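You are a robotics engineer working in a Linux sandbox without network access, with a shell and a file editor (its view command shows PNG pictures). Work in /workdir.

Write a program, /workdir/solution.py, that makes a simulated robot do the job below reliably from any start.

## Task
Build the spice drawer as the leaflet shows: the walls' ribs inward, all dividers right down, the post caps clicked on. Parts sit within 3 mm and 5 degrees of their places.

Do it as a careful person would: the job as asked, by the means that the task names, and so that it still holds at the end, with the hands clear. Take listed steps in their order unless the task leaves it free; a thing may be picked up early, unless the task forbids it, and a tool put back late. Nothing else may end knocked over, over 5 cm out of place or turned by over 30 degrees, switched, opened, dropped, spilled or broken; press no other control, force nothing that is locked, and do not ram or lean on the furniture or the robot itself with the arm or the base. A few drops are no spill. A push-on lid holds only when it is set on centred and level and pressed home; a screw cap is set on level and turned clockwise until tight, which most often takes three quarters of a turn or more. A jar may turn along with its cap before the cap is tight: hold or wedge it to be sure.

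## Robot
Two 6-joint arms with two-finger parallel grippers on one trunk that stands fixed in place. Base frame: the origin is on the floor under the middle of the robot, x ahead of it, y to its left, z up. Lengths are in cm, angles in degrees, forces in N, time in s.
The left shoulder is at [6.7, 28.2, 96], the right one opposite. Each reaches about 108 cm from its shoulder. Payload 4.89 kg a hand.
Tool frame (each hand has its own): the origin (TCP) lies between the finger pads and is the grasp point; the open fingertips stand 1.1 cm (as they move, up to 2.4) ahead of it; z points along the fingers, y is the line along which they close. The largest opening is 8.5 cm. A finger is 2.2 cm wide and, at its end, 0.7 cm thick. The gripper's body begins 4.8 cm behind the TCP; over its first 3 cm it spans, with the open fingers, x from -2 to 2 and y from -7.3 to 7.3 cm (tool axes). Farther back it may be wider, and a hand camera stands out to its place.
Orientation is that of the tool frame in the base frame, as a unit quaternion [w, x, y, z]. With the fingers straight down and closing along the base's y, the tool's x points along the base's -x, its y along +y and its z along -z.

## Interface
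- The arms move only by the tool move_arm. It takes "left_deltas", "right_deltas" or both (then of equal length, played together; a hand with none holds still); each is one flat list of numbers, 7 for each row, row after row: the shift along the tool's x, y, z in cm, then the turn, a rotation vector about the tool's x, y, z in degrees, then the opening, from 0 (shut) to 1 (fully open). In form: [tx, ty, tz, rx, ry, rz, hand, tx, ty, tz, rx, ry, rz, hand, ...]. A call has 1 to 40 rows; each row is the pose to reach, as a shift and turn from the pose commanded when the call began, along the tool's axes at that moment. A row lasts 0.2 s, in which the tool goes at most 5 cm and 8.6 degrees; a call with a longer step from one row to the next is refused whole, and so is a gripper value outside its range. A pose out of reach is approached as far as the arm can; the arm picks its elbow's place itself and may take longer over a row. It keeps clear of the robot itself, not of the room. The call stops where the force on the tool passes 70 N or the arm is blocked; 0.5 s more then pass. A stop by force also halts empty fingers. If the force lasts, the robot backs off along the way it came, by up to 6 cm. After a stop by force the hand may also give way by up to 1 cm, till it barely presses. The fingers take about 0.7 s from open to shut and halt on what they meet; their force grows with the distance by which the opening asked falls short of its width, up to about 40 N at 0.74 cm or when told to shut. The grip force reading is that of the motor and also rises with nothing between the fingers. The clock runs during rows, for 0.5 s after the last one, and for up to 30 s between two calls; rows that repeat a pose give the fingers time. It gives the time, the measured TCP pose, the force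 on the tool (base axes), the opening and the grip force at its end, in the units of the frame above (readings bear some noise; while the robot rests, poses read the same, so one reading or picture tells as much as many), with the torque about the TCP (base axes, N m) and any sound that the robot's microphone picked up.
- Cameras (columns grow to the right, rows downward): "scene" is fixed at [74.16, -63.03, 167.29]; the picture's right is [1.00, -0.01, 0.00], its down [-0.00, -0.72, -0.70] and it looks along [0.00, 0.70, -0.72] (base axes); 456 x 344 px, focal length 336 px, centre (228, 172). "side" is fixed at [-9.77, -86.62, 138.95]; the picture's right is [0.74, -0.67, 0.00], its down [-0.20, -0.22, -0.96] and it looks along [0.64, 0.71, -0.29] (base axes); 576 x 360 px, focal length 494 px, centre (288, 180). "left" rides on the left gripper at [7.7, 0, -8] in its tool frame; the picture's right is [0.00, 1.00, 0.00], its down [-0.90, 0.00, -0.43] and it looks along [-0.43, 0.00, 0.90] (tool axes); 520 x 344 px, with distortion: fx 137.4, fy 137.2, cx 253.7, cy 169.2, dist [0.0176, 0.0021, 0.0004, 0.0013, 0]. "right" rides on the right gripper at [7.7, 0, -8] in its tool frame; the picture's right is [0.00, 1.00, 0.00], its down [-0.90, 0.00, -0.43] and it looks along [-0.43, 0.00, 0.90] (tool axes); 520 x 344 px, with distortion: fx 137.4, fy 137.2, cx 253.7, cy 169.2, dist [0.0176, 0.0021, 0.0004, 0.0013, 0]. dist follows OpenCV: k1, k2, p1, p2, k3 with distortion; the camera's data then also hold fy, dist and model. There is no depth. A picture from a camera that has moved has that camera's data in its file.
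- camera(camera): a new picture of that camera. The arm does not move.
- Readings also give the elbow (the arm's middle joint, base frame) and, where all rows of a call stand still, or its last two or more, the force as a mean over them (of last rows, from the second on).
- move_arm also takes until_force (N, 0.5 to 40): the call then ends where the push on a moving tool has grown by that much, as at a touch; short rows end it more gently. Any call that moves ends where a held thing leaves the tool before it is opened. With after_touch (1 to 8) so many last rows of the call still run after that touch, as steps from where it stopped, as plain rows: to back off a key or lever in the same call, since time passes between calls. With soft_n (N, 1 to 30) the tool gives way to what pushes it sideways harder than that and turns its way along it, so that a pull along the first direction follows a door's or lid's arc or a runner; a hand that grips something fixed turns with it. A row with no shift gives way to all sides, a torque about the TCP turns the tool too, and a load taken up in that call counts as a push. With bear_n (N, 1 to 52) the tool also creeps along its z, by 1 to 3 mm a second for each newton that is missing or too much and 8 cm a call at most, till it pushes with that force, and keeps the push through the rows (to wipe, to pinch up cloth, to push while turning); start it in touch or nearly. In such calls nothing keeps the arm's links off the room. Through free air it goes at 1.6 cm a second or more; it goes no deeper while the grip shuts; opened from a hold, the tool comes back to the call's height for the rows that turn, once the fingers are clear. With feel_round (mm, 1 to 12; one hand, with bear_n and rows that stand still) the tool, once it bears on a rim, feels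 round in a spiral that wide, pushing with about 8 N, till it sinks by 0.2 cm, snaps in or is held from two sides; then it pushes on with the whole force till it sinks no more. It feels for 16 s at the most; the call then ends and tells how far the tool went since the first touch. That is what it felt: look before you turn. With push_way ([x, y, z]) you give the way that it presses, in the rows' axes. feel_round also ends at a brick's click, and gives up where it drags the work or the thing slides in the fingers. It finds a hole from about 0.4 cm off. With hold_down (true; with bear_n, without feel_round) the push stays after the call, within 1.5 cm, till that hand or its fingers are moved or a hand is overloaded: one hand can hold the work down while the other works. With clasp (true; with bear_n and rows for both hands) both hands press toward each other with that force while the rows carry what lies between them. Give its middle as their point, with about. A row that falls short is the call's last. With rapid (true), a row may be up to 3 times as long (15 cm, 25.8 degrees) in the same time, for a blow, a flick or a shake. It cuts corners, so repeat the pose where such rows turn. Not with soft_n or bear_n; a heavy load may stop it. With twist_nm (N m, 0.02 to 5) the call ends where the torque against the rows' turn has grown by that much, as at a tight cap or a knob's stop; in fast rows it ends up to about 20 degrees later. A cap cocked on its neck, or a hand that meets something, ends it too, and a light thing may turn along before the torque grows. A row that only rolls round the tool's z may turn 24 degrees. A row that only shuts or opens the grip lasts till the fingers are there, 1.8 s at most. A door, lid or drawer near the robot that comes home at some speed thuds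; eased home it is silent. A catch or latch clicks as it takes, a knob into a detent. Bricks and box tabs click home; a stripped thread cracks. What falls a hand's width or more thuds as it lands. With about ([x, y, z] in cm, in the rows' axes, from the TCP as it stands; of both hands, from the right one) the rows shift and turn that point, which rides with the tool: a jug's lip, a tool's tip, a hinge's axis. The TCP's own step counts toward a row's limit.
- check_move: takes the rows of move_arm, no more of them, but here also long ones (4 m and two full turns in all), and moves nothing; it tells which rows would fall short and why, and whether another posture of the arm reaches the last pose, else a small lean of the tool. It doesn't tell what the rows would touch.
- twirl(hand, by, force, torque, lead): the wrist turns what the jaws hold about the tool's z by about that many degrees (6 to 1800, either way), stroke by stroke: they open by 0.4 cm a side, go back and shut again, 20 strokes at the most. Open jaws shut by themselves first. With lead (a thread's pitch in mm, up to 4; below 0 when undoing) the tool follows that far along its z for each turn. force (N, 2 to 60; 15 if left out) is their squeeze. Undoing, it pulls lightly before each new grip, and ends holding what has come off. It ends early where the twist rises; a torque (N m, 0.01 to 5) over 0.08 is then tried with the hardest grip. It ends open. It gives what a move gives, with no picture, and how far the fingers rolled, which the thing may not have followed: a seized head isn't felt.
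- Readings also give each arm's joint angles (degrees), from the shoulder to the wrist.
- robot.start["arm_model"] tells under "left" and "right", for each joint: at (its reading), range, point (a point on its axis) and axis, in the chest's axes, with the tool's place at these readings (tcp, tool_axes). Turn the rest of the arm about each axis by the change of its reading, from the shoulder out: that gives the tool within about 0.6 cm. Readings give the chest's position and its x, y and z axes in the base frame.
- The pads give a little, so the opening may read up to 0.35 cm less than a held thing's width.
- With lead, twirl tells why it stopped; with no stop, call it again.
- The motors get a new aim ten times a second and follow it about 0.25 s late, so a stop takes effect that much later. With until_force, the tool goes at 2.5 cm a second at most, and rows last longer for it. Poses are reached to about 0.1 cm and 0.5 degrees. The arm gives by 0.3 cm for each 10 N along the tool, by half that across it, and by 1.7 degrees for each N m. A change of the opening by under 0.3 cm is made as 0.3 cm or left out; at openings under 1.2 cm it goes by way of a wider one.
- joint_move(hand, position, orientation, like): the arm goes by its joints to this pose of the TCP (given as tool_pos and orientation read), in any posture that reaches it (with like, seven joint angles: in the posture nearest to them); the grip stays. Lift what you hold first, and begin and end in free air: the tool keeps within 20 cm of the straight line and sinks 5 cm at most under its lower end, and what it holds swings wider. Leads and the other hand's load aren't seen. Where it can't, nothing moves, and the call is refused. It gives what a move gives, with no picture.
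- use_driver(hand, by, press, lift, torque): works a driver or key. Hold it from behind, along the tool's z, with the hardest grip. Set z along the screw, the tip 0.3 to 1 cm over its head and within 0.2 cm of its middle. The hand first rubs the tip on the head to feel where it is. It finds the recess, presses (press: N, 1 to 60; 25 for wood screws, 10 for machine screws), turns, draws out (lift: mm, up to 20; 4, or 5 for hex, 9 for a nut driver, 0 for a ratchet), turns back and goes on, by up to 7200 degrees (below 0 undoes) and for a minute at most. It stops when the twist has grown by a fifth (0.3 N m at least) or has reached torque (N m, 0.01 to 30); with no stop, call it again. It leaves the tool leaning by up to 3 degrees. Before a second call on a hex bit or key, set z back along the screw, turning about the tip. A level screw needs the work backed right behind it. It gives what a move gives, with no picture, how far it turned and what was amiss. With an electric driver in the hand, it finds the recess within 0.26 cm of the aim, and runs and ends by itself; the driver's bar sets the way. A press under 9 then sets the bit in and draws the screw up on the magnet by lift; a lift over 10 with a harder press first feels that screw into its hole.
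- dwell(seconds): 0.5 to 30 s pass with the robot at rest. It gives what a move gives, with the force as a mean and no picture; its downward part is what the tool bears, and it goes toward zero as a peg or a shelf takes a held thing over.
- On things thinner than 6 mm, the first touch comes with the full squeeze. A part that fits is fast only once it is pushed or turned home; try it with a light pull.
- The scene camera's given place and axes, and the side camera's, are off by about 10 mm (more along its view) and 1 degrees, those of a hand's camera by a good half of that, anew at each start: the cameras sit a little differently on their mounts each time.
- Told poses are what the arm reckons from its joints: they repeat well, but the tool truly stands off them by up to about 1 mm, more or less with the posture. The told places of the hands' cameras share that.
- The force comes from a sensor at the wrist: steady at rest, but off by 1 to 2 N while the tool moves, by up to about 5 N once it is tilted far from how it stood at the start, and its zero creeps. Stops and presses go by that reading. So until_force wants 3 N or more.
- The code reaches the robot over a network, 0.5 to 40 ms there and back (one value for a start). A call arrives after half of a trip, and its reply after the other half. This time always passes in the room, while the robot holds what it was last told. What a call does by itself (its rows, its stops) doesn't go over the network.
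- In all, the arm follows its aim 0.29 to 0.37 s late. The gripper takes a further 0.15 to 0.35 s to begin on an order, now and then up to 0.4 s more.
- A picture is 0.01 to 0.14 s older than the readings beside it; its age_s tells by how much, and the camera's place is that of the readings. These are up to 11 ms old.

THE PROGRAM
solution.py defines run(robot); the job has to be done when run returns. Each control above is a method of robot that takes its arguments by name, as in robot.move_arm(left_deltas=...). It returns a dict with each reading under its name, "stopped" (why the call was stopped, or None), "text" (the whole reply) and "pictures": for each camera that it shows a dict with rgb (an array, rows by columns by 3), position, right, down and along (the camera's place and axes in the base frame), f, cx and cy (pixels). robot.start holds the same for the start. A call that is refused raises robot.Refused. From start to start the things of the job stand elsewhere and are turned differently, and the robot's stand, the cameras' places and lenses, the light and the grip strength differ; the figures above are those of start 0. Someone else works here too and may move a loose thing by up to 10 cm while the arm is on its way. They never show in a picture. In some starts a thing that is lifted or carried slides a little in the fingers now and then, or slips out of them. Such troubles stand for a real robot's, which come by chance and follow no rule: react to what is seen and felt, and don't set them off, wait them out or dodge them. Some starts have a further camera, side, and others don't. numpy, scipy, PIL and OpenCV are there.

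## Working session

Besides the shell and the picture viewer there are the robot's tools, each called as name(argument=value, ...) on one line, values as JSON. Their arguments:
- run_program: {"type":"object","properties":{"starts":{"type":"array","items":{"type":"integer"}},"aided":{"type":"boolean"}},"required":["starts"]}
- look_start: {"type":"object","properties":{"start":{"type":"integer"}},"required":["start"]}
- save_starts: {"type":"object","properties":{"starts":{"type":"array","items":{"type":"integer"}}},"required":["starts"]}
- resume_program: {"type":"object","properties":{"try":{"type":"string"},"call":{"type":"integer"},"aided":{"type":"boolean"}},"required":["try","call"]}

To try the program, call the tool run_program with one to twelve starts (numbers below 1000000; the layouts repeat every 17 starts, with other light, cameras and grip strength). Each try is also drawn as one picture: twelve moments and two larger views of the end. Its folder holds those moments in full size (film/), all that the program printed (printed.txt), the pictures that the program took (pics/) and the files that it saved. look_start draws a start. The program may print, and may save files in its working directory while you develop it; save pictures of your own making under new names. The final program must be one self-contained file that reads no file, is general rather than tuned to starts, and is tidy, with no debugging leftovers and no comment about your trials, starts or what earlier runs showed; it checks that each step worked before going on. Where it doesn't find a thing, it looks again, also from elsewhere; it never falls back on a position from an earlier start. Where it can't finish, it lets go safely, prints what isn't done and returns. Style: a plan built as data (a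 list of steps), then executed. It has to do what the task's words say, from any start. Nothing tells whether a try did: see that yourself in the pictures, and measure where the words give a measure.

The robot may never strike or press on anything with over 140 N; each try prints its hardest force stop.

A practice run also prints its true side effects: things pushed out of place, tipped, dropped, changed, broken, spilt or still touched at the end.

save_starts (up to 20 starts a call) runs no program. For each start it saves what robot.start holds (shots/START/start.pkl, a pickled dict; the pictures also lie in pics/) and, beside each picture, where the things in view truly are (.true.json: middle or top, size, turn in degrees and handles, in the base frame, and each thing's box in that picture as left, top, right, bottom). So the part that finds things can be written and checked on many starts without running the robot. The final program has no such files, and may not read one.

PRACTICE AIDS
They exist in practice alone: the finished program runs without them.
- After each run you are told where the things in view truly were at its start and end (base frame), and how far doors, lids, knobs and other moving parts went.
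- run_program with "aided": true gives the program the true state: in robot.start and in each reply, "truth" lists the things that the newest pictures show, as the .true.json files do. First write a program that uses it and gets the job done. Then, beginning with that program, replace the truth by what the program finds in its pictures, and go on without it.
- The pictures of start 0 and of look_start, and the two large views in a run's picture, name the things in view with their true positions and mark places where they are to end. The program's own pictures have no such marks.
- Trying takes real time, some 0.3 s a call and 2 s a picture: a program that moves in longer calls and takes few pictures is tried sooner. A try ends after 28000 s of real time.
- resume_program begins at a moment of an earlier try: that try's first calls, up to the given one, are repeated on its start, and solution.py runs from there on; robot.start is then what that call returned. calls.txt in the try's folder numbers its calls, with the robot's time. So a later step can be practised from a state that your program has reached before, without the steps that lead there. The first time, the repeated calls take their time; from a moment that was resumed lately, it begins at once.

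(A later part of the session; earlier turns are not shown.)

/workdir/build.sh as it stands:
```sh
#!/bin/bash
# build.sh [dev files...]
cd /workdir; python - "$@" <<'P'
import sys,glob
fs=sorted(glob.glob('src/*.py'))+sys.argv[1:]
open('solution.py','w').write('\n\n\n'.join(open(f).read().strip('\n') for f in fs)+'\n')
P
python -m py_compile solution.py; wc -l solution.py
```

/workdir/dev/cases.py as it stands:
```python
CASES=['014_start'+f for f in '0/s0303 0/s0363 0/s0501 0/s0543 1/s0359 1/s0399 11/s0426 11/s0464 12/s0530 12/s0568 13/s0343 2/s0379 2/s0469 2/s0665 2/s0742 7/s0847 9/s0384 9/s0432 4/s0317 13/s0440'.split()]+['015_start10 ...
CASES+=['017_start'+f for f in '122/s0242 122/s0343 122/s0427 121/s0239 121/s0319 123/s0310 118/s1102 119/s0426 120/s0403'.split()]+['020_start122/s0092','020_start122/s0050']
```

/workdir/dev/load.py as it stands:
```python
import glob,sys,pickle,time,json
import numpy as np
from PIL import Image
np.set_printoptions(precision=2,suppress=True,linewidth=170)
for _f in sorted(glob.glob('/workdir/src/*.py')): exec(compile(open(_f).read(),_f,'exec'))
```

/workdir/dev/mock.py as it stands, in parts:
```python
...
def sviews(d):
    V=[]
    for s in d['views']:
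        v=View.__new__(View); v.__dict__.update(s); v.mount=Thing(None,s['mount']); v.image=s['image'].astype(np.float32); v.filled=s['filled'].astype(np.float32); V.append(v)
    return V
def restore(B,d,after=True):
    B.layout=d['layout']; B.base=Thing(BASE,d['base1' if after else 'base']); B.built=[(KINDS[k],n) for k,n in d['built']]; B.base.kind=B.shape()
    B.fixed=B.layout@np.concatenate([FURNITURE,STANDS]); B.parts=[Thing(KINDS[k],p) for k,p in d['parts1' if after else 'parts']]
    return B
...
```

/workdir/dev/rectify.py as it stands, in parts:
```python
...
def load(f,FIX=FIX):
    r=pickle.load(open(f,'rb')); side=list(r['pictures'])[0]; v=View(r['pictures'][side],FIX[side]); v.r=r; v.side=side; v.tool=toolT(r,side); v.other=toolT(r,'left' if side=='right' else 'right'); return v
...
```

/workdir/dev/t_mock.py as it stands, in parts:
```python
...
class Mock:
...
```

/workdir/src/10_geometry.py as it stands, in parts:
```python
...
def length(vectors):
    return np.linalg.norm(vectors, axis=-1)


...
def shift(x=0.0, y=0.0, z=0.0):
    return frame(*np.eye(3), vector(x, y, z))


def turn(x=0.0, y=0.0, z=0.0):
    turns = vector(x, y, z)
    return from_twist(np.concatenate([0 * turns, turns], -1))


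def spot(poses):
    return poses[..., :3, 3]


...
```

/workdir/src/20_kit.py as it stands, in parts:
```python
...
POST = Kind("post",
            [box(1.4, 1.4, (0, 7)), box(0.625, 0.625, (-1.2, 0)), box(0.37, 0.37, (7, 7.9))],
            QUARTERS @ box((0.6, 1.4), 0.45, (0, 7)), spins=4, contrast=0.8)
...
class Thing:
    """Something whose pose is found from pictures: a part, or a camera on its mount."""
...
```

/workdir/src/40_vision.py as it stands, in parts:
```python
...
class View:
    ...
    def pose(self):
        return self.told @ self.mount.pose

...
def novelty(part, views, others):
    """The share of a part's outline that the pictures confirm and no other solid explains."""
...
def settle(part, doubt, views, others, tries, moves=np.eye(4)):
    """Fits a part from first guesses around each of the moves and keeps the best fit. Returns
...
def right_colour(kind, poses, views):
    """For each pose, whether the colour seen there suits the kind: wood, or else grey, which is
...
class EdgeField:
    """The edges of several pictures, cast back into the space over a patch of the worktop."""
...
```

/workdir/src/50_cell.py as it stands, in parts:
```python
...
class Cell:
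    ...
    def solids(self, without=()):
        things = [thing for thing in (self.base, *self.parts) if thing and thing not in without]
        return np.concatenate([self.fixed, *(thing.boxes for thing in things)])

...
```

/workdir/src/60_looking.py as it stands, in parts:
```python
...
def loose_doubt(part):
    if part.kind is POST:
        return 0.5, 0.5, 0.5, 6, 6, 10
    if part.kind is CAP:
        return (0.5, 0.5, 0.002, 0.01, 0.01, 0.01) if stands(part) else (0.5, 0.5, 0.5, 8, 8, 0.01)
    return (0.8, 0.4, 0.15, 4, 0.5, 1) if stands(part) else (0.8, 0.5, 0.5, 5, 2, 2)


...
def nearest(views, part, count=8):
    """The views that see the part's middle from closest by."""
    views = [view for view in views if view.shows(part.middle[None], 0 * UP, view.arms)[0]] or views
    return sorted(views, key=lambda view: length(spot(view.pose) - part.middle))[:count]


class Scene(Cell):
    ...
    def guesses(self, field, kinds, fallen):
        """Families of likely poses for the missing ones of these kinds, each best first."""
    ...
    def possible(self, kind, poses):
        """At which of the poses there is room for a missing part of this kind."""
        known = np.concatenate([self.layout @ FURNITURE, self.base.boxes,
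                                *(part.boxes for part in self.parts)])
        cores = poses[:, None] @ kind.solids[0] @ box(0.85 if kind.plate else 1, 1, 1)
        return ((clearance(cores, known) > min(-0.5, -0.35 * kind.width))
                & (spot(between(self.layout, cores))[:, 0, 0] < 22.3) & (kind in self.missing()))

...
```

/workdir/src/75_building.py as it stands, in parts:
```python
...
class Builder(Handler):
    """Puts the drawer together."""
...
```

```bash
cd /workdir; sleep 420; cat /tmp/init.txt; ps aux | grep t_sv | head; cat dev/t_sv.py; cat dev/both.sh; cat dev/x_log.py; cat dev/x_drop.py
```

```text
agent     7162  0.0  0.1   5260  4220 ?        S    05:14   0:00 /bin/bash dev/both.sh dev/t_sv.py 015_*/s004* 016_*/s004* 017_*/s004*
agent     7320  0.0  0.0   4320  2640 ?        S    05:23   0:00 grep t_sv
# re-run take_stock on survey dumps: python t_sv.py part-index nparts pattern...
exec(open('/workdir/dev/mock.py').read()); exec(open('/workdir/dev/cases.py').read())
fs=[f'/workdir/runs/{c}.pkl' for c in CASES] if sys.argv[2]=='cases' else sorted(f for p in sys.argv[2:] for f in glob.glob(f'/workdir/runs/{p}.pkl'))
for f in fs[int(sys.argv[1])::2]:
    d=pickle.load(open(f,'rb')); V=sviews(d); B=restore(Builder(Mock(0)),d,False); B.base.pose=d['base1']; old=list(B.parts)
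    t=time.time(); B.take_stock(V); out=[]
    for p in B.parts:
        T=[np.array(x['centre']) for x in d['truth'] if x['name']==NAMES.get(p.kind.name,p.kind.name)]
        e=length(np.array(T)-centre(p.kind,p.pose)).min()
        if p.kind is CAP and e>.5: e=-min([length(spot(q)-spot(p.pose)) for k,q in d['parts1'] if k=='cap'],default=9)
        if abs(e)>.45 or (p not in old and old): out.append(f"{p.kind.name}:{e:.1f}/q{quality(p,nearest(V,p),B.solids([p])):.2f},{novelty(p,nearest(V,p),B.solids([p])):.2f}/up{p.pose[2,2]:.2f}")
    print(f[14:-4],round(time.time()-t),'missing',[k.name for k in B.missing()],*out,flush=True)
#!/bin/bash
export OMP_NUM_THREADS=1 OPENBLAS_NUM_THREADS=1; cd /workdir; s=$1; shift; python $s 0 "$@" > /tmp/o0 2>&1 & python $s 1 "$@" > /tmp/o1 2>&1; wait; cat /tmp/o0 /tmp/o1 | sort
import sys, time, pickle, functools, traceback
np.set_printoptions(precision=2, suppress=True, linewidth=200)
_T0 = time.time(); _S = {'clock': 0, 'n': 0, 'depth': 0, 'pics': 0, 'truth': None, 'B': None}
_LOG = open('log.txt', 'w')
def _log(*a):
    print(f"[{_S['clock']:6.1f} c{_S['n']}]" + ' ' * _S['depth'], *a, flush=True, file=_LOG)
    if a[0] in ('!!', 'STOP', 'END real') and _S.setdefault('said', 0) < 0 or a[0] == 'END real': _S['said'] += 1; print(f"c{_S['n']}", *[str(x)[:110] for x in a])
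def _move(r, k): return r.move_arm(**k)
class _Spy:
    def __init__(s, r): s.r, s.start, s.Refused = r, r.start, r.Refused
    def move_arm(s, **k):
        _S['n'] += 1; o = _move(s.r, k); _S['clock'] = o['clock']
        h = [l for l in o['text'].split('\n') if 'heard' in l]
        if h: _log('SOUND', h)
        if o['stopped'] and 'as much as was asked' not in o['stopped']: _log('STOP', o['stopped'], [o[a + '_tool_pos'] for a in ('left', 'right') if a + '_deltas' in k])
        return o
    def camera(s, **k):
        _S['n'] += 1; o = s.r.camera(**k); _S['pics'] += 1; _S['truth'] = o.get('truth'); return o
def _f(x):
    if isinstance(x, Arm): return x.name
    if isinstance(x, Thing): return f"{x.kind.name}@{spot(x.pose)}"
    if isinstance(x, Kind): return x.name
    if isinstance(x, np.ndarray) and x.shape == (4, 4): return str(spot(x))
    if isinstance(x, (list, tuple)): return '[' + ','.join(map(_f, x)) + ']' if len(x) < 5 else f'<{len(x)}>'
    if isinstance(x, View): return 'v'
    if isinstance(x, Grasps): return 'G'
    if isinstance(x, np.ndarray) and x.ndim > 1: return 'A'
    if isinstance(x, float): return f'{x:.2f}'
    return str(x)
def _wrap(cls, name, after=None):
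    fn = getattr(cls, name)
    @functools.wraps(fn)
    def w(self, *a, **k):
        _log(name, *map(_f, a)); _S['depth'] += 1
        try:
            o = fn(self, *a, **k)
            if after: after(self, o, *a)
            return o
        except Trouble as e:
            if not getattr(e, 'said', 0): e.said = 1; _log('!!', type(e).__name__, e)
            raise
        finally: _S['depth'] -= 1
    setattr(cls, name, w)
def _tilt(T): return f"{np.degrees(np.arccos(-T[2,2])):.0f}"
def _after_scheme(s, o, part, place):
    if not o[1]: return _log('-> no grasp')
    G = o[1]; T = G.tools[o[2]] @ shift(z=fingertip(G.width))
    _log('->', o[0].name, 'set', RESCUES[part.kind].index(G), f'x{T[0,3]:.1f} z{T[2,3]:.1f} t{np.degrees(np.arctan2(-T[0,2],-T[2,2])):.0f}', 'rest', _f(o[3]))
_measure = Handler.measure
def _vd(views): return [dict(told=v.told, mount=v.mount.pose, arms=v.arms, lens=v.lens, image=v.image.clip(0, 255).round().astype(np.uint8), filled=v.filled.astype(np.uint8), faint=v.faint) for v in views]
def _meas(s, part, doubt, views, *a):
    p0, b0 = part.pose, s.base.pose
    dump = dict(views=_vd(views),
                kind=part.kind.name, pose=p0, base=b0, built=[(k.name, n) for k, n in s.built], others=s.solids([part, s.base]), doubt=doubt, truth=_S['truth'])
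    try: return _measure(s, part, doubt, views, *a)
    finally:
        dump.update(pose1=part.pose, base1=s.base.pose); pickle.dump(dump, open(f"m{_S['n']:04d}.pkl", 'wb'))
        _log('measure', len(views), 'part', to_twist(between(p0, part.pose)), 'base', to_twist(between(b0, s.base.pose))[[0, 1, 5]],
             f'q {quality(part, views, s.solids([part])):.2f} {quality(s.base, views, s.solids([s.base])):.2f}', 'rel', to_twist(between(s.base.pose, part.pose))[:3])
Handler.measure = _meas
_locate = Handler.locate
def _loc(s, part, views):
    p0 = part.pose
    try: _locate(s, part, views)
    finally: _log('locate', to_twist(between(p0, part.pose)), f'q {quality(part, views, s.solids([part])):.2f}', np.array(evidence(part, part.kind.outline, views[-1:], s.solids([part]))))
Handler.locate = _loc
_grip = Arm.grip
def _gr(s, o):
    _grip(s, o)
    if o == 0: _log('gap', s.gap, s.reply[s.name + '_finger_force'], 'F', s.reply[s.name + '_wrist_force'])
Arm.grip = _gr
_press = Arm.press
def _pr(s, f):
    z = s.pose[2, 3]; o = _press(s, f); _log('press', f, f'sank {z - o[2, 3]:.2f}'); return o
Arm.press = _pr
_wipe = Arm.wipe
def _wi(s, way, f):
    p = spot(s.pose); _wipe(s, way, f); _log('wipe', s.name, way, 'went', spot(s.pose) - p, 'tilt', _tilt(s.pose), 'F', s.reply[s.name + '_wrist_force'])
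Arm.wipe = _wi
_feel = Arm.feel
def _fe(s, goal, force, pace=0.1):
    o = _feel(s, goal, force, pace)
    if 'pitch' in _S and s.held: _S['pitch'].append(s.pitch)
    if s.reply['stopped'] or o > 0.45: _log(f'feel {force} left {o:.2f}', 'F', s.reply[s.name + '_wrist_force'], 'T', s.reply[s.name + '_ft_torque'], 'miss', spot(s.pose) - spot(goal))
    return o
Arm.feel = _fe
for _n in 'get_bearings stage_caps install slide take leave hover insert let_go free_hands put_aside review hand_over recover tamp drag move_aside'.split():
    if hasattr(Builder, _n): _wrap([c for c in Builder.__mro__ if _n in c.__dict__][0], _n)
_wrap(Handler, 'scheme', _after_scheme)
_wrap(Handler, 'meeting', lambda s, o, *a: _log('meet at', spot(o[0]), o[0][:3, 2], 'tool', spot(o[1]), o[1][:3, 2]))
_wrap(Handler, 'inspect', lambda s, o, arm, part, *a: _log('inspected', to_twist(between(s.layout, part.pose)).round(1), 'up', part.pose[2, :3]))
_lower = Builder.lower
def _lo(s, arm, tool, height):
    _S['pitch'] = []; o = _lower(s, arm, tool, height); _log('lower', f'{height:.1f}', 'pitch', np.array(_S.pop('pitch')), '->', o and np.array(o)); return o
Builder.lower = _lo
_stock = Scene.take_stock
def _st(s, views):
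    dump = dict(views=_vd(views), parts=[(p.kind.name, p.pose) for p in s.parts], base=s.base.pose, layout=s.layout, built=[(k.name, n) for k, n in s.built], truth=_S['truth'],
                sought=s.sought and (s.sought.kind.name, s.sought.pose))
    try: _stock(s, views)
    finally:
        dump.update(parts1=[(p.kind.name, p.pose) for p in s.parts], base1=s.base.pose, missing=[k.name for k in s.missing()])
        pickle.dump(dump, open(f"s{_S['n']:04d}.pkl", 'wb'))
Scene.take_stock = _st
_astray = Builder.astray
def _as(s, *a):
    o = _astray(s, *a)
    if sys._getframe(1).f_code.co_name == 'confirm': _log('astray', np.array(o))
    if sys._getframe(1).f_code.co_name == 'review':
        L = sys._getframe(1).f_locals; _log('built', L['kind'].name.replace(' ', '_'), L['number'], np.array([L['mark'], *o]))
    return o
Builder.astray = _as
_wrap(Scene, 'take_stock', lambda s, o, *a: _log('stock', [k.name for k in s.missing()], [(p.kind.name, to_twist(between(s.layout, p.pose)).round(1).tolist()) for p in s.parts[::-1]]))
PLAN = [(w, getattr(Builder, a.__name__), *d) for w, a, *d in PLAN]
_run = run
def run(robot):
    try: _run(_Spy(robot))
    finally: _log('END real', round(time.time() - _T0), 'pics', _S['pics'])
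_DROP = dict(rng=None, left=None, arm=None, done=set())
_P = {CAP: 0.1, POST: 0.22, LONG_WALL: 0.3, SHORT_WALL: 0.3, LONG_DIVIDER: 0.33, CROSS_DIVIDER: 0.28}
_seize0 = Handler.seize
def _seize(s, arm, part, *a):
    _seize0(s, arm, part, *a)
    if _DROP['rng'] is None: _DROP['rng'] = np.random.default_rng(int(abs(s.layout[:2, 3]).sum() * 1e5) % 99991)
    rng = _DROP['rng']; key = (part.kind.name, len(s.built))
    if key not in _DROP['done'] and rng.random() < _P[part.kind]:
        _DROP.update(left=int(rng.uniform(4, 20) if rng.random() < 0.85 else rng.uniform(20, 32)), arm=arm)
    _DROP['done'].add(key)
Handler.seize = _seize
def _move(r, k):
    arm = _DROP['arm']; name = arm and arm.name + '_deltas'
    if name in k and _DROP['left'] is not None:
        rows = np.reshape(k[name], (-1, 7)); at = _DROP['left']
        if not arm.held: _DROP['left'] = None
        elif at >= len(rows): _DROP['left'] -= len(rows)
        else:
            _DROP['left'] = None
            rows = np.vstack([rows, rows[-1:], rows[-1:]])[:at + 3][:40]; rows[at:, 6] = min((arm.gap + (1.6 if arm.held.kind is POST else 0.7)) / 8.5, 1)
            o = dict(r.move_arm(**{name: rows.ravel().tolist()})); o['stopped'] = 'DROP: the held thing left the tool'
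            return o
    return r.move_arm(**k)
_attempt = Builder.attempt
def _att(s, action, *details):
    stuck, n = 0, 0
    while True:
        mark = (len(s.built), len(_DROP['done']))
        try:
            if n: s.recover(stray=stuck > 0)
            return action(s, *details)
        except Trouble:
            n += 1; stuck = stuck + 1 if mark == (len(s.built), len(_DROP['done'])) else 0
            if stuck > 2: raise
Builder.attempt = _att
```

```bash
cd /workdir; sleep 120; cat /tmp/o0 /tmp/o1 | sort; ps aux | grep t_sv | wc -l
```

```text
015_start100/s0046 57 missing []
015_start101/s0046 52 missing []
015_start102/s0046 44 missing []
015_start103/s0046 77 missing []
015_start104/s0046 45 missing []
015_start105/s0046 59 missing []
015_start106/s0046 64 missing []
015_start107/s0046 48 missing []
015_start108/s0046 40 missing []
015_start109/s0046 53 missing []
015_start110/s0046 41 missing []
015_start111/s0046 44 missing []
016_start112/s0046 43 missing []
016_start113/s0046 47 missing []
016_start114/s0044 40 missing [] cross divider:0.5/q0.54,0.47/up1.00
016_start115/s0046 50 missing []
016_start116/s0046 42 missing []
016_start117/s0046 52 missing []
017_start118/s0046 55 missing []
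017_start119/s0046 61 missing []
017_start120/s0046 49 missing []
017_start121/s0046 78 missing []
017_start122/s0046 71 missing []
017_start123/s0046 67 missing [] post:31.0/q0.51,0.49/up-0.90
017_start124/s0046 67 missing []
3
```

```bash
cd /workdir; export OMP_NUM_THREADS=1 OPENBLAS_NUM_THREADS=1; grep -m2 " stock" runs/017_start123/log.txt | cut -c1-1500; cat dev/mock.py; python - <<'P'
import pickle
d=pickle.load(open('runs/017_start123/s0046.pkl','rb'))
for x in d['truth']: print(x['name'],x['centre'])
for k,p in d['parts1']: print(k,p[:3,3].round(1), p[2,2].round(2))
P
```

```text
[  64.3 c46]   stock [] [('post', [20.6, -40.9, 6.2, -34.4, -150.2, 8.0]), ('post', [-13.5, 24.5, -0.1, 0.4, -0.1, 0.1]), ('post', [-10.1, -24.4, -0.3, -1.0, 80.5, -0.6]), ('post', [-12.9, -35.1, -0.5, -0.4, 0.1, 33.3]), ('cap', [-14.7, 36.2, -1.6, -0.0, 0.0, 0.0]), ('cap', [2.1, -46.0, -1.6, -0.0, 0.0, 0.0]), ('cap', [18.3, -8.0, -1.6, -0.0, 0.0, 0.0]), ('cap', [17.4, -2.4, -1.6, 0.0, 0.0, 0.0]), ('long wall', [7.0, 32.3, -1.0, -0.3, 0.1, -0.0]), ('long wall', [7.0, 35.9, -1.0, 0.4, 0.1, -0.0]), ('long divider', [7.0, 28.7, -1.1, 0.5, 0.0, -0.0]), ('long divider', [7.0, 21.4, -1.1, -0.2, 0.1, -0.1]), ('long divider', [7.0, 25.0, -1.1, -0.2, -0.0, -0.1]), ('short wall', [7.0, -39.5, -1.1, -0.1, 0.2, -180.0]), ('short wall', [7.0, -35.9, -1.1, 0.0, 0.4, 180.0]), ('cross divider', [8.6, -25.1, -1.0, 0.5, -0.0, 0.2]), ('cross divider', [7.0, -32.3, -1.0, -0.5, 0.0, -0.1]), ('cross divider', [7.0, -28.7, -1.0, 0.2, 0.0, -0.0]), ('cross divider', [7.0, -21.5, -1.0, 0.2, 0.0, -0.0])]
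[ 278.1 c141]   stock [] [('post', [-13.5, 30.9, -0.1, -0.0, -0.1, 0.6]), ('post', [-13.5, 24.5, -0.1, 0.3, -0.1, 0.2]), ('post', [-10.1, -24.4, -0.2, -0.1, 80.7, 0.6]), ('post', [-12.9, -35.1, -0.5, -0.1, 0.1, 33.3]), ('cap', [-14.7, 36.1, -1.6, 0.0, 0.0, 0.0]), ('cap', [2.1, -46.0, -1.6, 0.0, 0.0, -0.0]), ('cap', [-5.0, 5.0, 0.0, 0.0, -0.0, 45.0]), ('cap', [-5.1, -5.1, 0.0, 0.0, -0.0, 90.0]), ('long wall', [7.0, 32.2, -1.0, -0.2, 0.1, -0.1]), ('long wall', [7.0, 35.8, -1.1, -0.3, 0.2, 0.0]), ('long divider', [7.0, 28.7, -1.1, 1.1, 0.0, -0.1]), ('long divider', [7.0, 21.5, -1.1, 0.3, 0.0, -0.1]), ('long divider', [7.0, 25.1, -1.1, 0.8, 0.0, -0.1]), ('short wall', [7.0, -39.5, -1.1, -0.1, 0.1, 180.0]), ('short wall', [7.0, -35.9, -1.1, -0.1, 0.0, 180.0]), ('cross divider', [8.6, -25.2, -1.0, -0.6, 0.0, 0.2]), ('cross divider', [7.0, -32.4, -1.0, -0.7, 0.0, -0.1]), ('cross divider', [7.0, -28.7, -1.0, 0.5, -0.0, -0.0]), ('cross divider', [7.0, -21.4, -1.0, 0.7, 0.0, -0.1])]
exec(open('/workdir/dev/load.py').read()); exec(open('/workdir/dev/surv.py').read())
import traceback
_src=open('/workdir/dev/t_mock.py').read()
exec(_src[_src.index('class Mock'):_src.index('for arg in')])
def sviews(d):
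    V=[]
    for s in d['views']:
        v=View.__new__(View); v.__dict__.update(s); v.mount=Thing(None,s['mount']); v.image=s['image'].astype(np.float32); v.filled=s['filled'].astype(np.float32); V.append(v)
    return V
def restore(B,d,after=True):
    B.layout=d['layout']; B.base=Thing(BASE,d['base1' if after else 'base']); B.built=[(KINDS[k],n) for k,n in d['built']]; B.base.kind=B.shape()
    B.fixed=B.layout@np.concatenate([FURNITURE,STANDS]); B.parts=[Thing(KINDS[k],p) for k,p in d['parts1' if after else 'parts']]
    return B
def mock_from(f,seed=0):
    d=pickle.load(open(f,'rb')); B=MB(Mock(0)); B.random=np.random.default_rng(seed); B.notes=[]; B.counts={}; B.rt=0
    restore(B,d)
    for a in B.arms: B.park(a); B.shoot(a)
    return B,d
NAMES={'post':'corner post','cap':'post cap'}
def centre(kind,pose): return spot(pose@{POST:shift(z=3.35),LONG_WALL:shift(0,.35,3.5),SHORT_WALL:shift(0,.35,3.5)}.get(kind,shift(z=kind.height/2)))
def loose_truth(d,kinds):
    """true things that are neither built nor known before the survey"""
    out=[]
    for t in d['truth'] or []:
        for k in kinds:
            if t['name']==NAMES.get(k.name,k.name):
                c=np.array(t['centre'])
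                known=[centre(k,d['base1']@HOMES[k][n]) for kk,n in d['built'] if kk==k.name]+[centre(k,p) for kk,p in d['parts'] if kk==k.name]
                if not known or length(np.array(known)-c).min()>1: out.append((k,c,t))
    return out
corner post [63.8, 27.5, 95.9]
corner post [70.5, -21.4, 92.9]
corner post [63.8, 34.0, 95.9]
corner post [64.4, -32.1, 95.5]
long wall [84.3, 35.6, 95.1]
short wall [84.3, -33.3, 95.1]
long wall [84.3, 39.2, 95.1]
short wall [84.3, -36.9, 95.1]
long divider [84.3, 24.5, 94.1]
long divider [84.3, 28.1, 94.1]
long divider [84.3, 31.7, 94.1]
cross divider [84.3, -18.5, 94.1]
cross divider [85.9, -22.2, 94.1]
cross divider [84.3, -25.7, 94.1]
cross divider [84.3, -29.3, 94.1]
post cap [62.7, 39.2, 91.6]
cross divider [ 84.4 -18.5  91.6] 1.0
cross divider [ 84.4 -25.7  91.6] 1.0
cross divider [ 84.4 -29.4  91.6] 1.0
cross divider [ 86.  -22.1  91.6] 1.0
short wall [ 84.3 -33.   91.5] 1.0
short wall [ 84.3 -36.5  91.5] 1.0
long divider [84.4 28.  91.5] 1.0
long divider [84.4 24.4 91.5] 1.0
long divider [84.4 31.6 91.5] 1.0
long wall [84.4 38.9 91.6] 1.0
long wall [84.4 35.2 91.6] 1.0
cap [94.8  0.5 91. ] 1.0
cap [95.7 -5.1 91. ] 1.0
cap [ 79.4 -43.   91. ] 1.0
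cap [62.7 39.1 91. ] 1.0
post [ 64.5 -32.2  92.1] 1.0
post [ 67.3 -21.5  92.3] 0.17
post [63.9 27.5 92.5] 1.0
post [ 98.  -38.   98.8] -0.9
```

```bash
cd /workdir; export OMP_NUM_THREADS=1 OPENBLAS_NUM_THREADS=1; cat dev/t_pic.py; python dev/t_pic.py 017_start123/s0046 97 -37 95; cp v/a.png v/b.png;  python dev/t_pic.py 017_start123/s0046 63.8 34 96; cat /tmp/init.txt | tail -3
```

```text
# crop the 3 nearest survey views round a point: t_pic.py dump x y z ...
exec(open('/workdir/dev/mock.py').read())
ims=[]
A=sys.argv[1:]
for k in range(0,len(A),4):
    d=pickle.load(open(f'/workdir/runs/{A[k]}.pkl','rb')); V=sviews(d); c=np.array(A[k+1:k+4],float); B=restore(Builder(Mock(0)),d)
    t=Thing(CAP,shift(*c)); ps=[p for p in B.parts if length(p.middle-c)<3]
    for p in ps: print(A[k],p.kind.name,p.middle,'up',p.pose[2,:3],'low',lowest(p.boxes).round(2))
    for v in nearest(V,t,4): ims.append(overlay(v,ps if len(ims)%2 else [],B.solids(ps),2,c,75))
sheet(ims,4)
017_start123/s0046 post [ 96.42 -37.96  95.69] up [ 0.4  -0.19 -0.9 ] low 91.53
```

View /workdir/v/b.png

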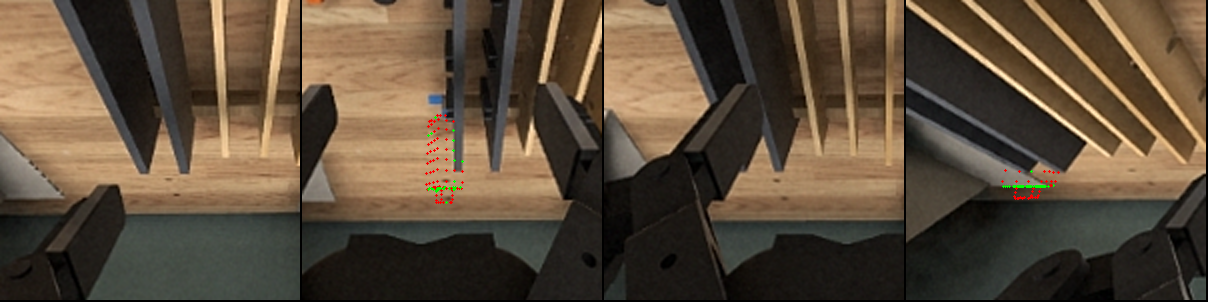

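View /workdir/v/a.png

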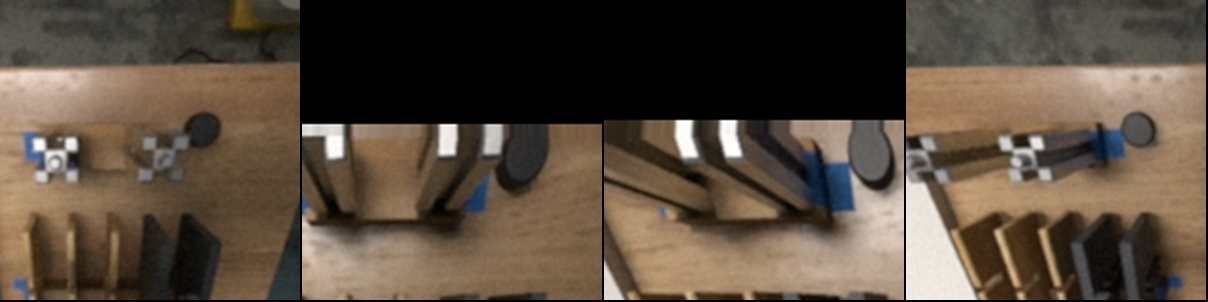

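```bash
cd /workdir; export OMP_NUM_THREADS=1 OPENBLAS_NUM_THREADS=1; cat dev/t_cand.py; cat dev/load.py; cat dev/surv.py | head -40; cat dev/cases.py; cat > /tmp/t1.py <<'P'
exec(open('/workdir/dev/mock.py').read())
d=pickle.load(open('/workdir/runs/017_start123/s0046.pkl','rb')); V=sviews(d); B=restore(Builder(Mock(0)),d)
B.parts=[p for p in B.parts if not (p.kind is POST and p.pose[2,2]<0)]
for xy in ((63.8,34.0),):
  for yaw in (0,15,30,45,60,75):
    p=Thing(POST,shift(*xy,92.5)@turn(z=yaw)); near=nearest(V,p); o=B.solids()
    m=settle(p,loose_doubt(p),near,o,1)
    print(yaw,spot(p.pose),p.pose[2,2],m,novelty(p,near,o),B.possible(POST,p.pose[None]),right_colour(POST,p.pose[None],V))
mid=spot(B.layout)[:2]
F=EdgeField(V,mid-(26,58),mid+(24,52),known=B.solids()[len(B.fixed):])
for kind,poses in B.guesses(F,[POST],False):
    poses=poses[B.possible(kind,poses)]
    e=length(spot(poses@shift(z=3.35))-(63.8,34,95.9)); print(len(poses),e.argmin(),e.min())
P
python /tmp/t1.py
```

```text
exec(open('/workdir/dev/mock.py').read())
C=[('017_start122/s0242',(81.2,26.3,93.8)),('020_start122/s0092',(81.2,26.3,93.8)),('017_start121/s0239',(86.4,-16.3,92.4)),('017_start121/s0319',(86.4,-16.3,92.4))]
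for f,c in C[int(sys.argv[1])::2]:
    d=pickle.load(open(f'/workdir/runs/{f}.pkl','rb')); V=sviews(d); B=restore(Builder(Mock(0)),d); B.parts=[p for p in B.parts if p.kind is not POST or p.middle[0]<75]
    m=spot(B.layout)[:2]; field=EdgeField(V,m-(26,58),m+(24,52),known=B.solids()[len(B.fixed):]); out=[]
    for k,(kind,P) in enumerate(B.guesses(field,[POST],False)+B.guesses(field,[POST],True)):
        P=P[B.possible(POST,P)]; e=length(spot(P@shift(z=3.35))-c); i=np.nonzero(e<2.2)[0]
        if len(i):
            s=f'f{k}#{i[0]} e{e[i[0]]:.1f} up{P[i[0]][2,2]:.1f},{P[i[0]][0,2]:.1f}'
            for tries,mv in((1,np.eye(4)),(1,POST.flips),(3,POST.flips),(1,chain(POST.flips,turn(z=[0,30,60])))):
                p=Thing(POST,P[i[0]]); settle(p,loose_doubt(p),nearest(V,p,6),B.solids(),tries,mv); s+=f' {novelty(p,nearest(V,p),B.solids()):.2f}'
            out.append(s)
    print(f,*out,sep=' | ')
import glob,sys,pickle,time,json
import numpy as np
from PIL import Image
np.set_printoptions(precision=2,suppress=True,linewidth=170)
for _f in sorted(glob.glob('/workdir/src/*.py')): exec(compile(open(_f).read(),_f,'exec'))
import os
def survey(n):
    f=sorted(glob.glob(f'/workdir/runs/0*_start{n}/survey.pkl'))[0]; return pickle.load(open(f,'rb'))
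LAY=[1,2,3,4,7,8,9,11,12,13,14,15,16]
def sheet(ims,cols,f='/workdir/v/a.png',scale=1):
    ims=[cv2.resize(np.asarray(i).astype(np.uint8),None,fx=scale,fy=scale,interpolation=cv2.INTER_CUBIC) for i in ims]
    h=max(i.shape[0] for i in ims); w=max(i.shape[1] for i in ims)
    ims=[np.pad(i,((0,h-i.shape[0]+2),(0,w-i.shape[1]+2),(0,0))) for i in ims]
    while len(ims)%cols: ims.append(0*ims[0])
    Image.fromarray(np.vstack([np.hstack(ims[k:k+cols]) for k in range(0,len(ims),cols)])).save(f)
class Dummy:
    start=pickle.load(open('/workdir/shots/0/start.pkl','rb'))
def views_of(d):
    arms=[Arm(Dummy,'left'),Arm(Dummy,'right')]; V=[]
    for s in d['shots']:
        bx=np.concatenate([np.concatenate([a.skeleton(a.posture(T)[0])[1],T@hand_boxes(g)]) for a,T,g in zip(arms,s['poses'],s['gaps'])])
        v=View(s['pic'],arms[s['arm']=='right'],bx); v.tag=s['tag']; v.arm=s['arm']; V.append(v)
    return arms,V
NONE=np.zeros((0,4,4))
def overlay(v,parts,others=NONE,s=2,around=None,r=60):
    im=np.clip(v.image,0,255).astype(np.uint8); o=np.zeros(2)
    if around is not None:
        c=v.project(np.array([around]))[0]; o=np.round(c-r); im=cv2.warpAffine(im,np.float32([[1,0,-o[0]],[0,1,-o[1]]]),(2*r,2*r))
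    im=cv2.resize(im,None,fx=s,fy=s,interpolation=cv2.INTER_CUBIC)
    solids=np.concatenate([others,*(p.boxes for p in parts)])
    for p in parts:
        P,off,sure,_=sightings(p.pose,p.kind.edges,v,solids,1.5)
        if len(P):
          for u,g in zip(v.project(P),sure*np.exp(-(off/.9)**2)):
            cv2.circle(im,tuple(int(round(a)) for a in (u-o+.5)*s-.5),1,(0,255,0) if g>.25 else (255,0,0),-1)
    return im
def calibrated(n):
    cal=pickle.load(open('/workdir/v/cal.pkl','rb')); d=survey(n); arms,V=views_of(d)
    for a,m in zip(arms,cal[n][0]):
        a.mount.pose=m; vs=[v for v in V if v.mount is a.mount]; b=Thing(BASE,cal[n][1])
        refine({b:(2,2,.04,.01,.01,3),a.mount:(.7,)*6},vs,NONE,(2,1.5))
        for v in vs: v.told=cal[n][1]@np.linalg.inv(b.pose)@v.told
    return d,[v for v in V if v.tag!='park'],Thing(BASE,cal[n][1])
def truth_err(p,d):
    name={'post':'corner post','cap':'post cap'}.get(p.kind.name,p.kind.name)
CASES=['014_start'+f for f in '0/s0303 0/s0363 0/s0501 0/s0543 1/s0359 1/s0399 11/s0426 11/s0464 12/s0530 12/s0568 13/s0343 2/s0379 2/s0469 2/s0665 2/s0742 7/s0847 9/s0384 9/s0432 4/s0317 13/s0440'.split()]+['015_start108/s0761','015_start110/s0372','015_start103/s0383']
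CASES+=['017_start'+f for f in '122/s0242 122/s0343 122/s0427 121/s0239 121/s0319 123/s0310 118/s1102 119/s0426 120/s0403'.split()]+['020_start122/s0092','020_start122/s0050']
0 [63.87 33.95 92.52] 0.999973056474666 0.5207711663107348 0.4946457123470867 [ True] [ True]
15 [63.87 33.95 92.52] 0.9999784714233269 0.5213761451989134 0.4947852032546014 [ True] [ True]
30 [63.94 33.92 92.5 ] 0.9996781685423834 0.21060862410681233 0.19957471810326402 [ True] [ True]
45 [63.44 33.97 92.56] 0.9985647430087765 0.23825273654764792 0.22911645493782087 [ True] [ True]
60 [63.57 34.18 92.45] 0.9978988426173238 0.19136336301140608 0.1895738862714138 [ True] [ True]
75 [63.87 33.95 92.53] 0.9999703258248482 0.5195633981558887 0.4927782292244573 [ True] [ True]
235 0 0.095778483723054
180 11 1.0359842304064841
164 59 2.7115329019132233
160 115 2.915104410153144
```

```bash
cd /workdir; cat /tmp/init.txt | tail -2; ./build.sh; awk 'length>100' solution.py; cp -r src v/src_022
```

```text
017_start124/s0046 67 missing []
017_start125/s0046 64 missing []
1969 solution.py
```

run_program(starts=[126,127])

```text
start 126: the program ran to its end; ended at 1586 s after 767 calls; force stops 0; side effects: none; picture: runs/022_start126/film.png
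truly, at the start (base frame, cm): corner post middle [65.6, 24.5, 92.4], turned -157.0 degrees; corner post middle [73.7, -16.4, 95.5], turned 25.0 degrees; corner post middle [68.8, 39.0, 95.9], turned -90.0 degrees; corner post middle [72.8, -26.9, 95.5], turned 123.0 degrees; long wall middle [89.3, 40.7, 95.1], turned 0.0 degrees; short wall middle [89.3, -28.3, 95.1], turned -180.0 degrees; long wall middle [89.3, 44.3, 95.1], turned 0.0 degrees; short wall middle [89.3, -31.9, 95.1], turned -180.0 degrees; long divider middle [89.3, 29.5, 94.1], turned 0.0 degrees; long divider middle [89.3, 33.1, 94.1], turned 0.0 degrees; long divider middle [89.3, 36.7, 94.1], turned 0.0 degrees; cross divider middle [89.3, -13.5, 94.1], turned 0.0 degrees; cross divider middle [89.3, -17.1, 94.1], turned 0.0 degrees; cross divider middle [89.3, -20.7, 94.1], turned 0.0 degrees; cross divider middle [89.3, -24.3, 94.1], turned 0.0 degrees; post cap middle [74.3, 48.8, 91.6], turned 48.0 degrees
truly, at the end (base frame, cm): corner post middle [90.2, -6.9, 95.9], turned -90.0 degrees; corner post middle [90.1, 23.0, 95.9], turned 90.0 degrees; corner post middle [66.1, 23.0, 95.9], turned -88.0 degrees; corner post middle [66.2, -7.0, 95.9], turned 90.0 degrees; long wall middle [66.5, 8.0, 96.1], turned -90.0 degrees; short wall middle [78.0, 22.7, 96.1], turned -180.0 degrees; long wall middle [89.8, 8.1, 96.1], turned 90.0 degrees; short wall middle [78.2, -6.6, 96.1], turned 0.0 degrees; long divider middle [78.1, 8.0, 95.1], turned -90.0 degrees; long divider middle [83.9, 8.1, 95.1], turned -90.0 degrees; long divider middle [72.3, 8.0, 95.1], turned 90.0 degrees; cross divider middle [78.1, 11.0, 95.1], turned 0.0 degrees; cross divider middle [78.2, 5.1, 95.1],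 turned 0.0 degrees; cross divider middle [78.1, 16.8, 95.1], turned 0.0 degrees; cross divider middle [78.1, -0.6, 95.1], turned 0.0 degrees; post cap middle [66.1, 23.0, 100.3], turned 110.0 degrees

start 127: the program ran to its end; ended at 2285 s after 1137 calls; force stops 0; side effects: none; picture: runs/022_start127/film.png
truly, at the start (base frame, cm): corner post middle [73.7, 28.8, 95.4], turned -122.0 degrees; corner post middle [73.1, -22.2, 95.5], turned -112.0 degrees; corner post middle [68.8, 34.0, 95.9], turned -90.0 degrees; corner post middle [68.8, -28.0, 95.9], turned -90.0 degrees; long wall middle [89.3, 35.6, 95.1], turned 0.0 degrees; short wall middle [89.3, -33.3, 95.1], turned 180.0 degrees; long wall middle [89.3, 39.2, 95.1], turned 0.0 degrees; short wall middle [89.3, -36.9, 95.1], turned 180.0 degrees; long divider middle [89.3, 24.5, 94.1], turned 0.0 degrees; long divider middle [89.4, 28.1, 94.1], turned 0.0 degrees; long divider middle [89.3, 31.7, 94.1], turned 0.0 degrees; cross divider middle [89.3, -18.5, 94.1], turned 0.0 degrees; cross divider middle [89.3, -22.1, 94.1], turned 0.0 degrees; cross divider middle [89.3, -25.7, 94.1], turned 0.0 degrees; cross divider middle [89.3, -29.3, 94.1], turned 0.0 degrees; post cap middle [73.4, -34.0, 91.6], turned -179.0 degrees
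truly, at the end (base frame, cm): corner post middle [66.1, 18.0, 95.9], turned -180.0 degrees; corner post middle [90.1, -11.9, 95.9], turned -90.0 degrees; corner post middle [90.1, 18.1, 95.9], turned 0.0 degrees; corner post middle [66.1, -12.0, 95.9], turned -90.0 degrees; long wall middle [66.5, 3.0, 96.1], turned -90.0 degrees; short wall middle [78.1, 17.7, 96.1], turned -180.0 degrees; long wall middle [89.7, 3.1, 96.1], turned 90.0 degrees; short wall middle [78.1, -11.6, 96.1], turned 0.0 degrees; long divider middle [83.9, 3.0, 95.1], turned -90.0 degrees; long divider middle [78.1, 3.0, 95.1], turned -90.0 degrees; long divider middle [72.3, 3.0, 95.1], turned 90.0 degrees; cross divider middle [78.2, 5.9, 95.1], turned 0.0 degrees; cross divider middle [78.1, 11.8, 95.1], turned 0.0 degrees; cross divider middle [78.1, 0.1, 95.1], turned 0.0 degrees; cross divider middle [78.1, -5.7, 95.1], turned 0.0 degrees; post cap middle [66.1, 18.0, 100.3], turned 70.0 degrees
```

View /workdir/runs/022_start127/film.png

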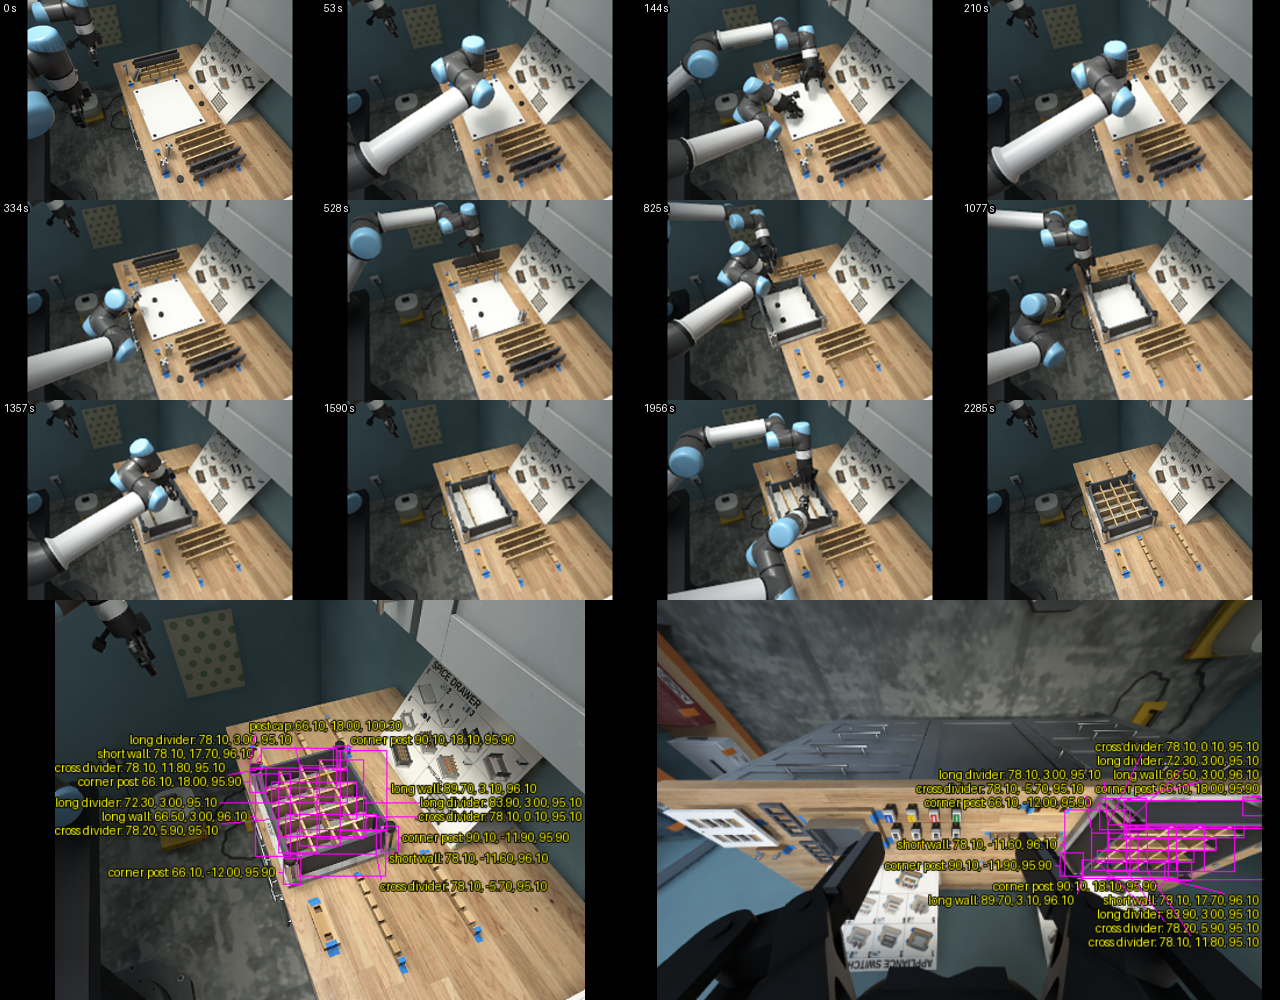

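```bash
cd /workdir; ls runs/022_start127 | head; cat runs/022_start127/printed.txt; head -5 runs/022_start127/calls.txt | cut -c1-300; grep -v "move_arm\|camera" runs/022_start127/calls.txt | head; grep -c . runs/022_start127/calls.txt; du -sh runs; df -h /workdir | tail -1
```

```text
calls.txt
film
film.png
pics
printed.txt
solution.py
1 2.1 s move_arm
2 2.1 s camera
3 4.5 s move_arm
4 4.5 s camera
5 7.7 s move_arm
1137
8.3G	runs
/dev/vda        252G  9.7G   72G  12% /
```

```bash
cd /workdir; cat /tmp/brief.sh; ./build.sh dev/x_log.py
```

```text
#!/bin/bash
grep -v "built \|stock \[\|locate\|inspect \|scheme \|gap \|hover\|let_go\|free_hands\|review\|take_stock\|meet\|press\|astray" $1/log.txt | sed -E 's/<<run.*//; s/^\[ *[0-9.]+ (c[0-9]+)\]/\1/; s/ +/ /g; s/ T \[.*//' | cut -c1-120
2089 solution.py
```

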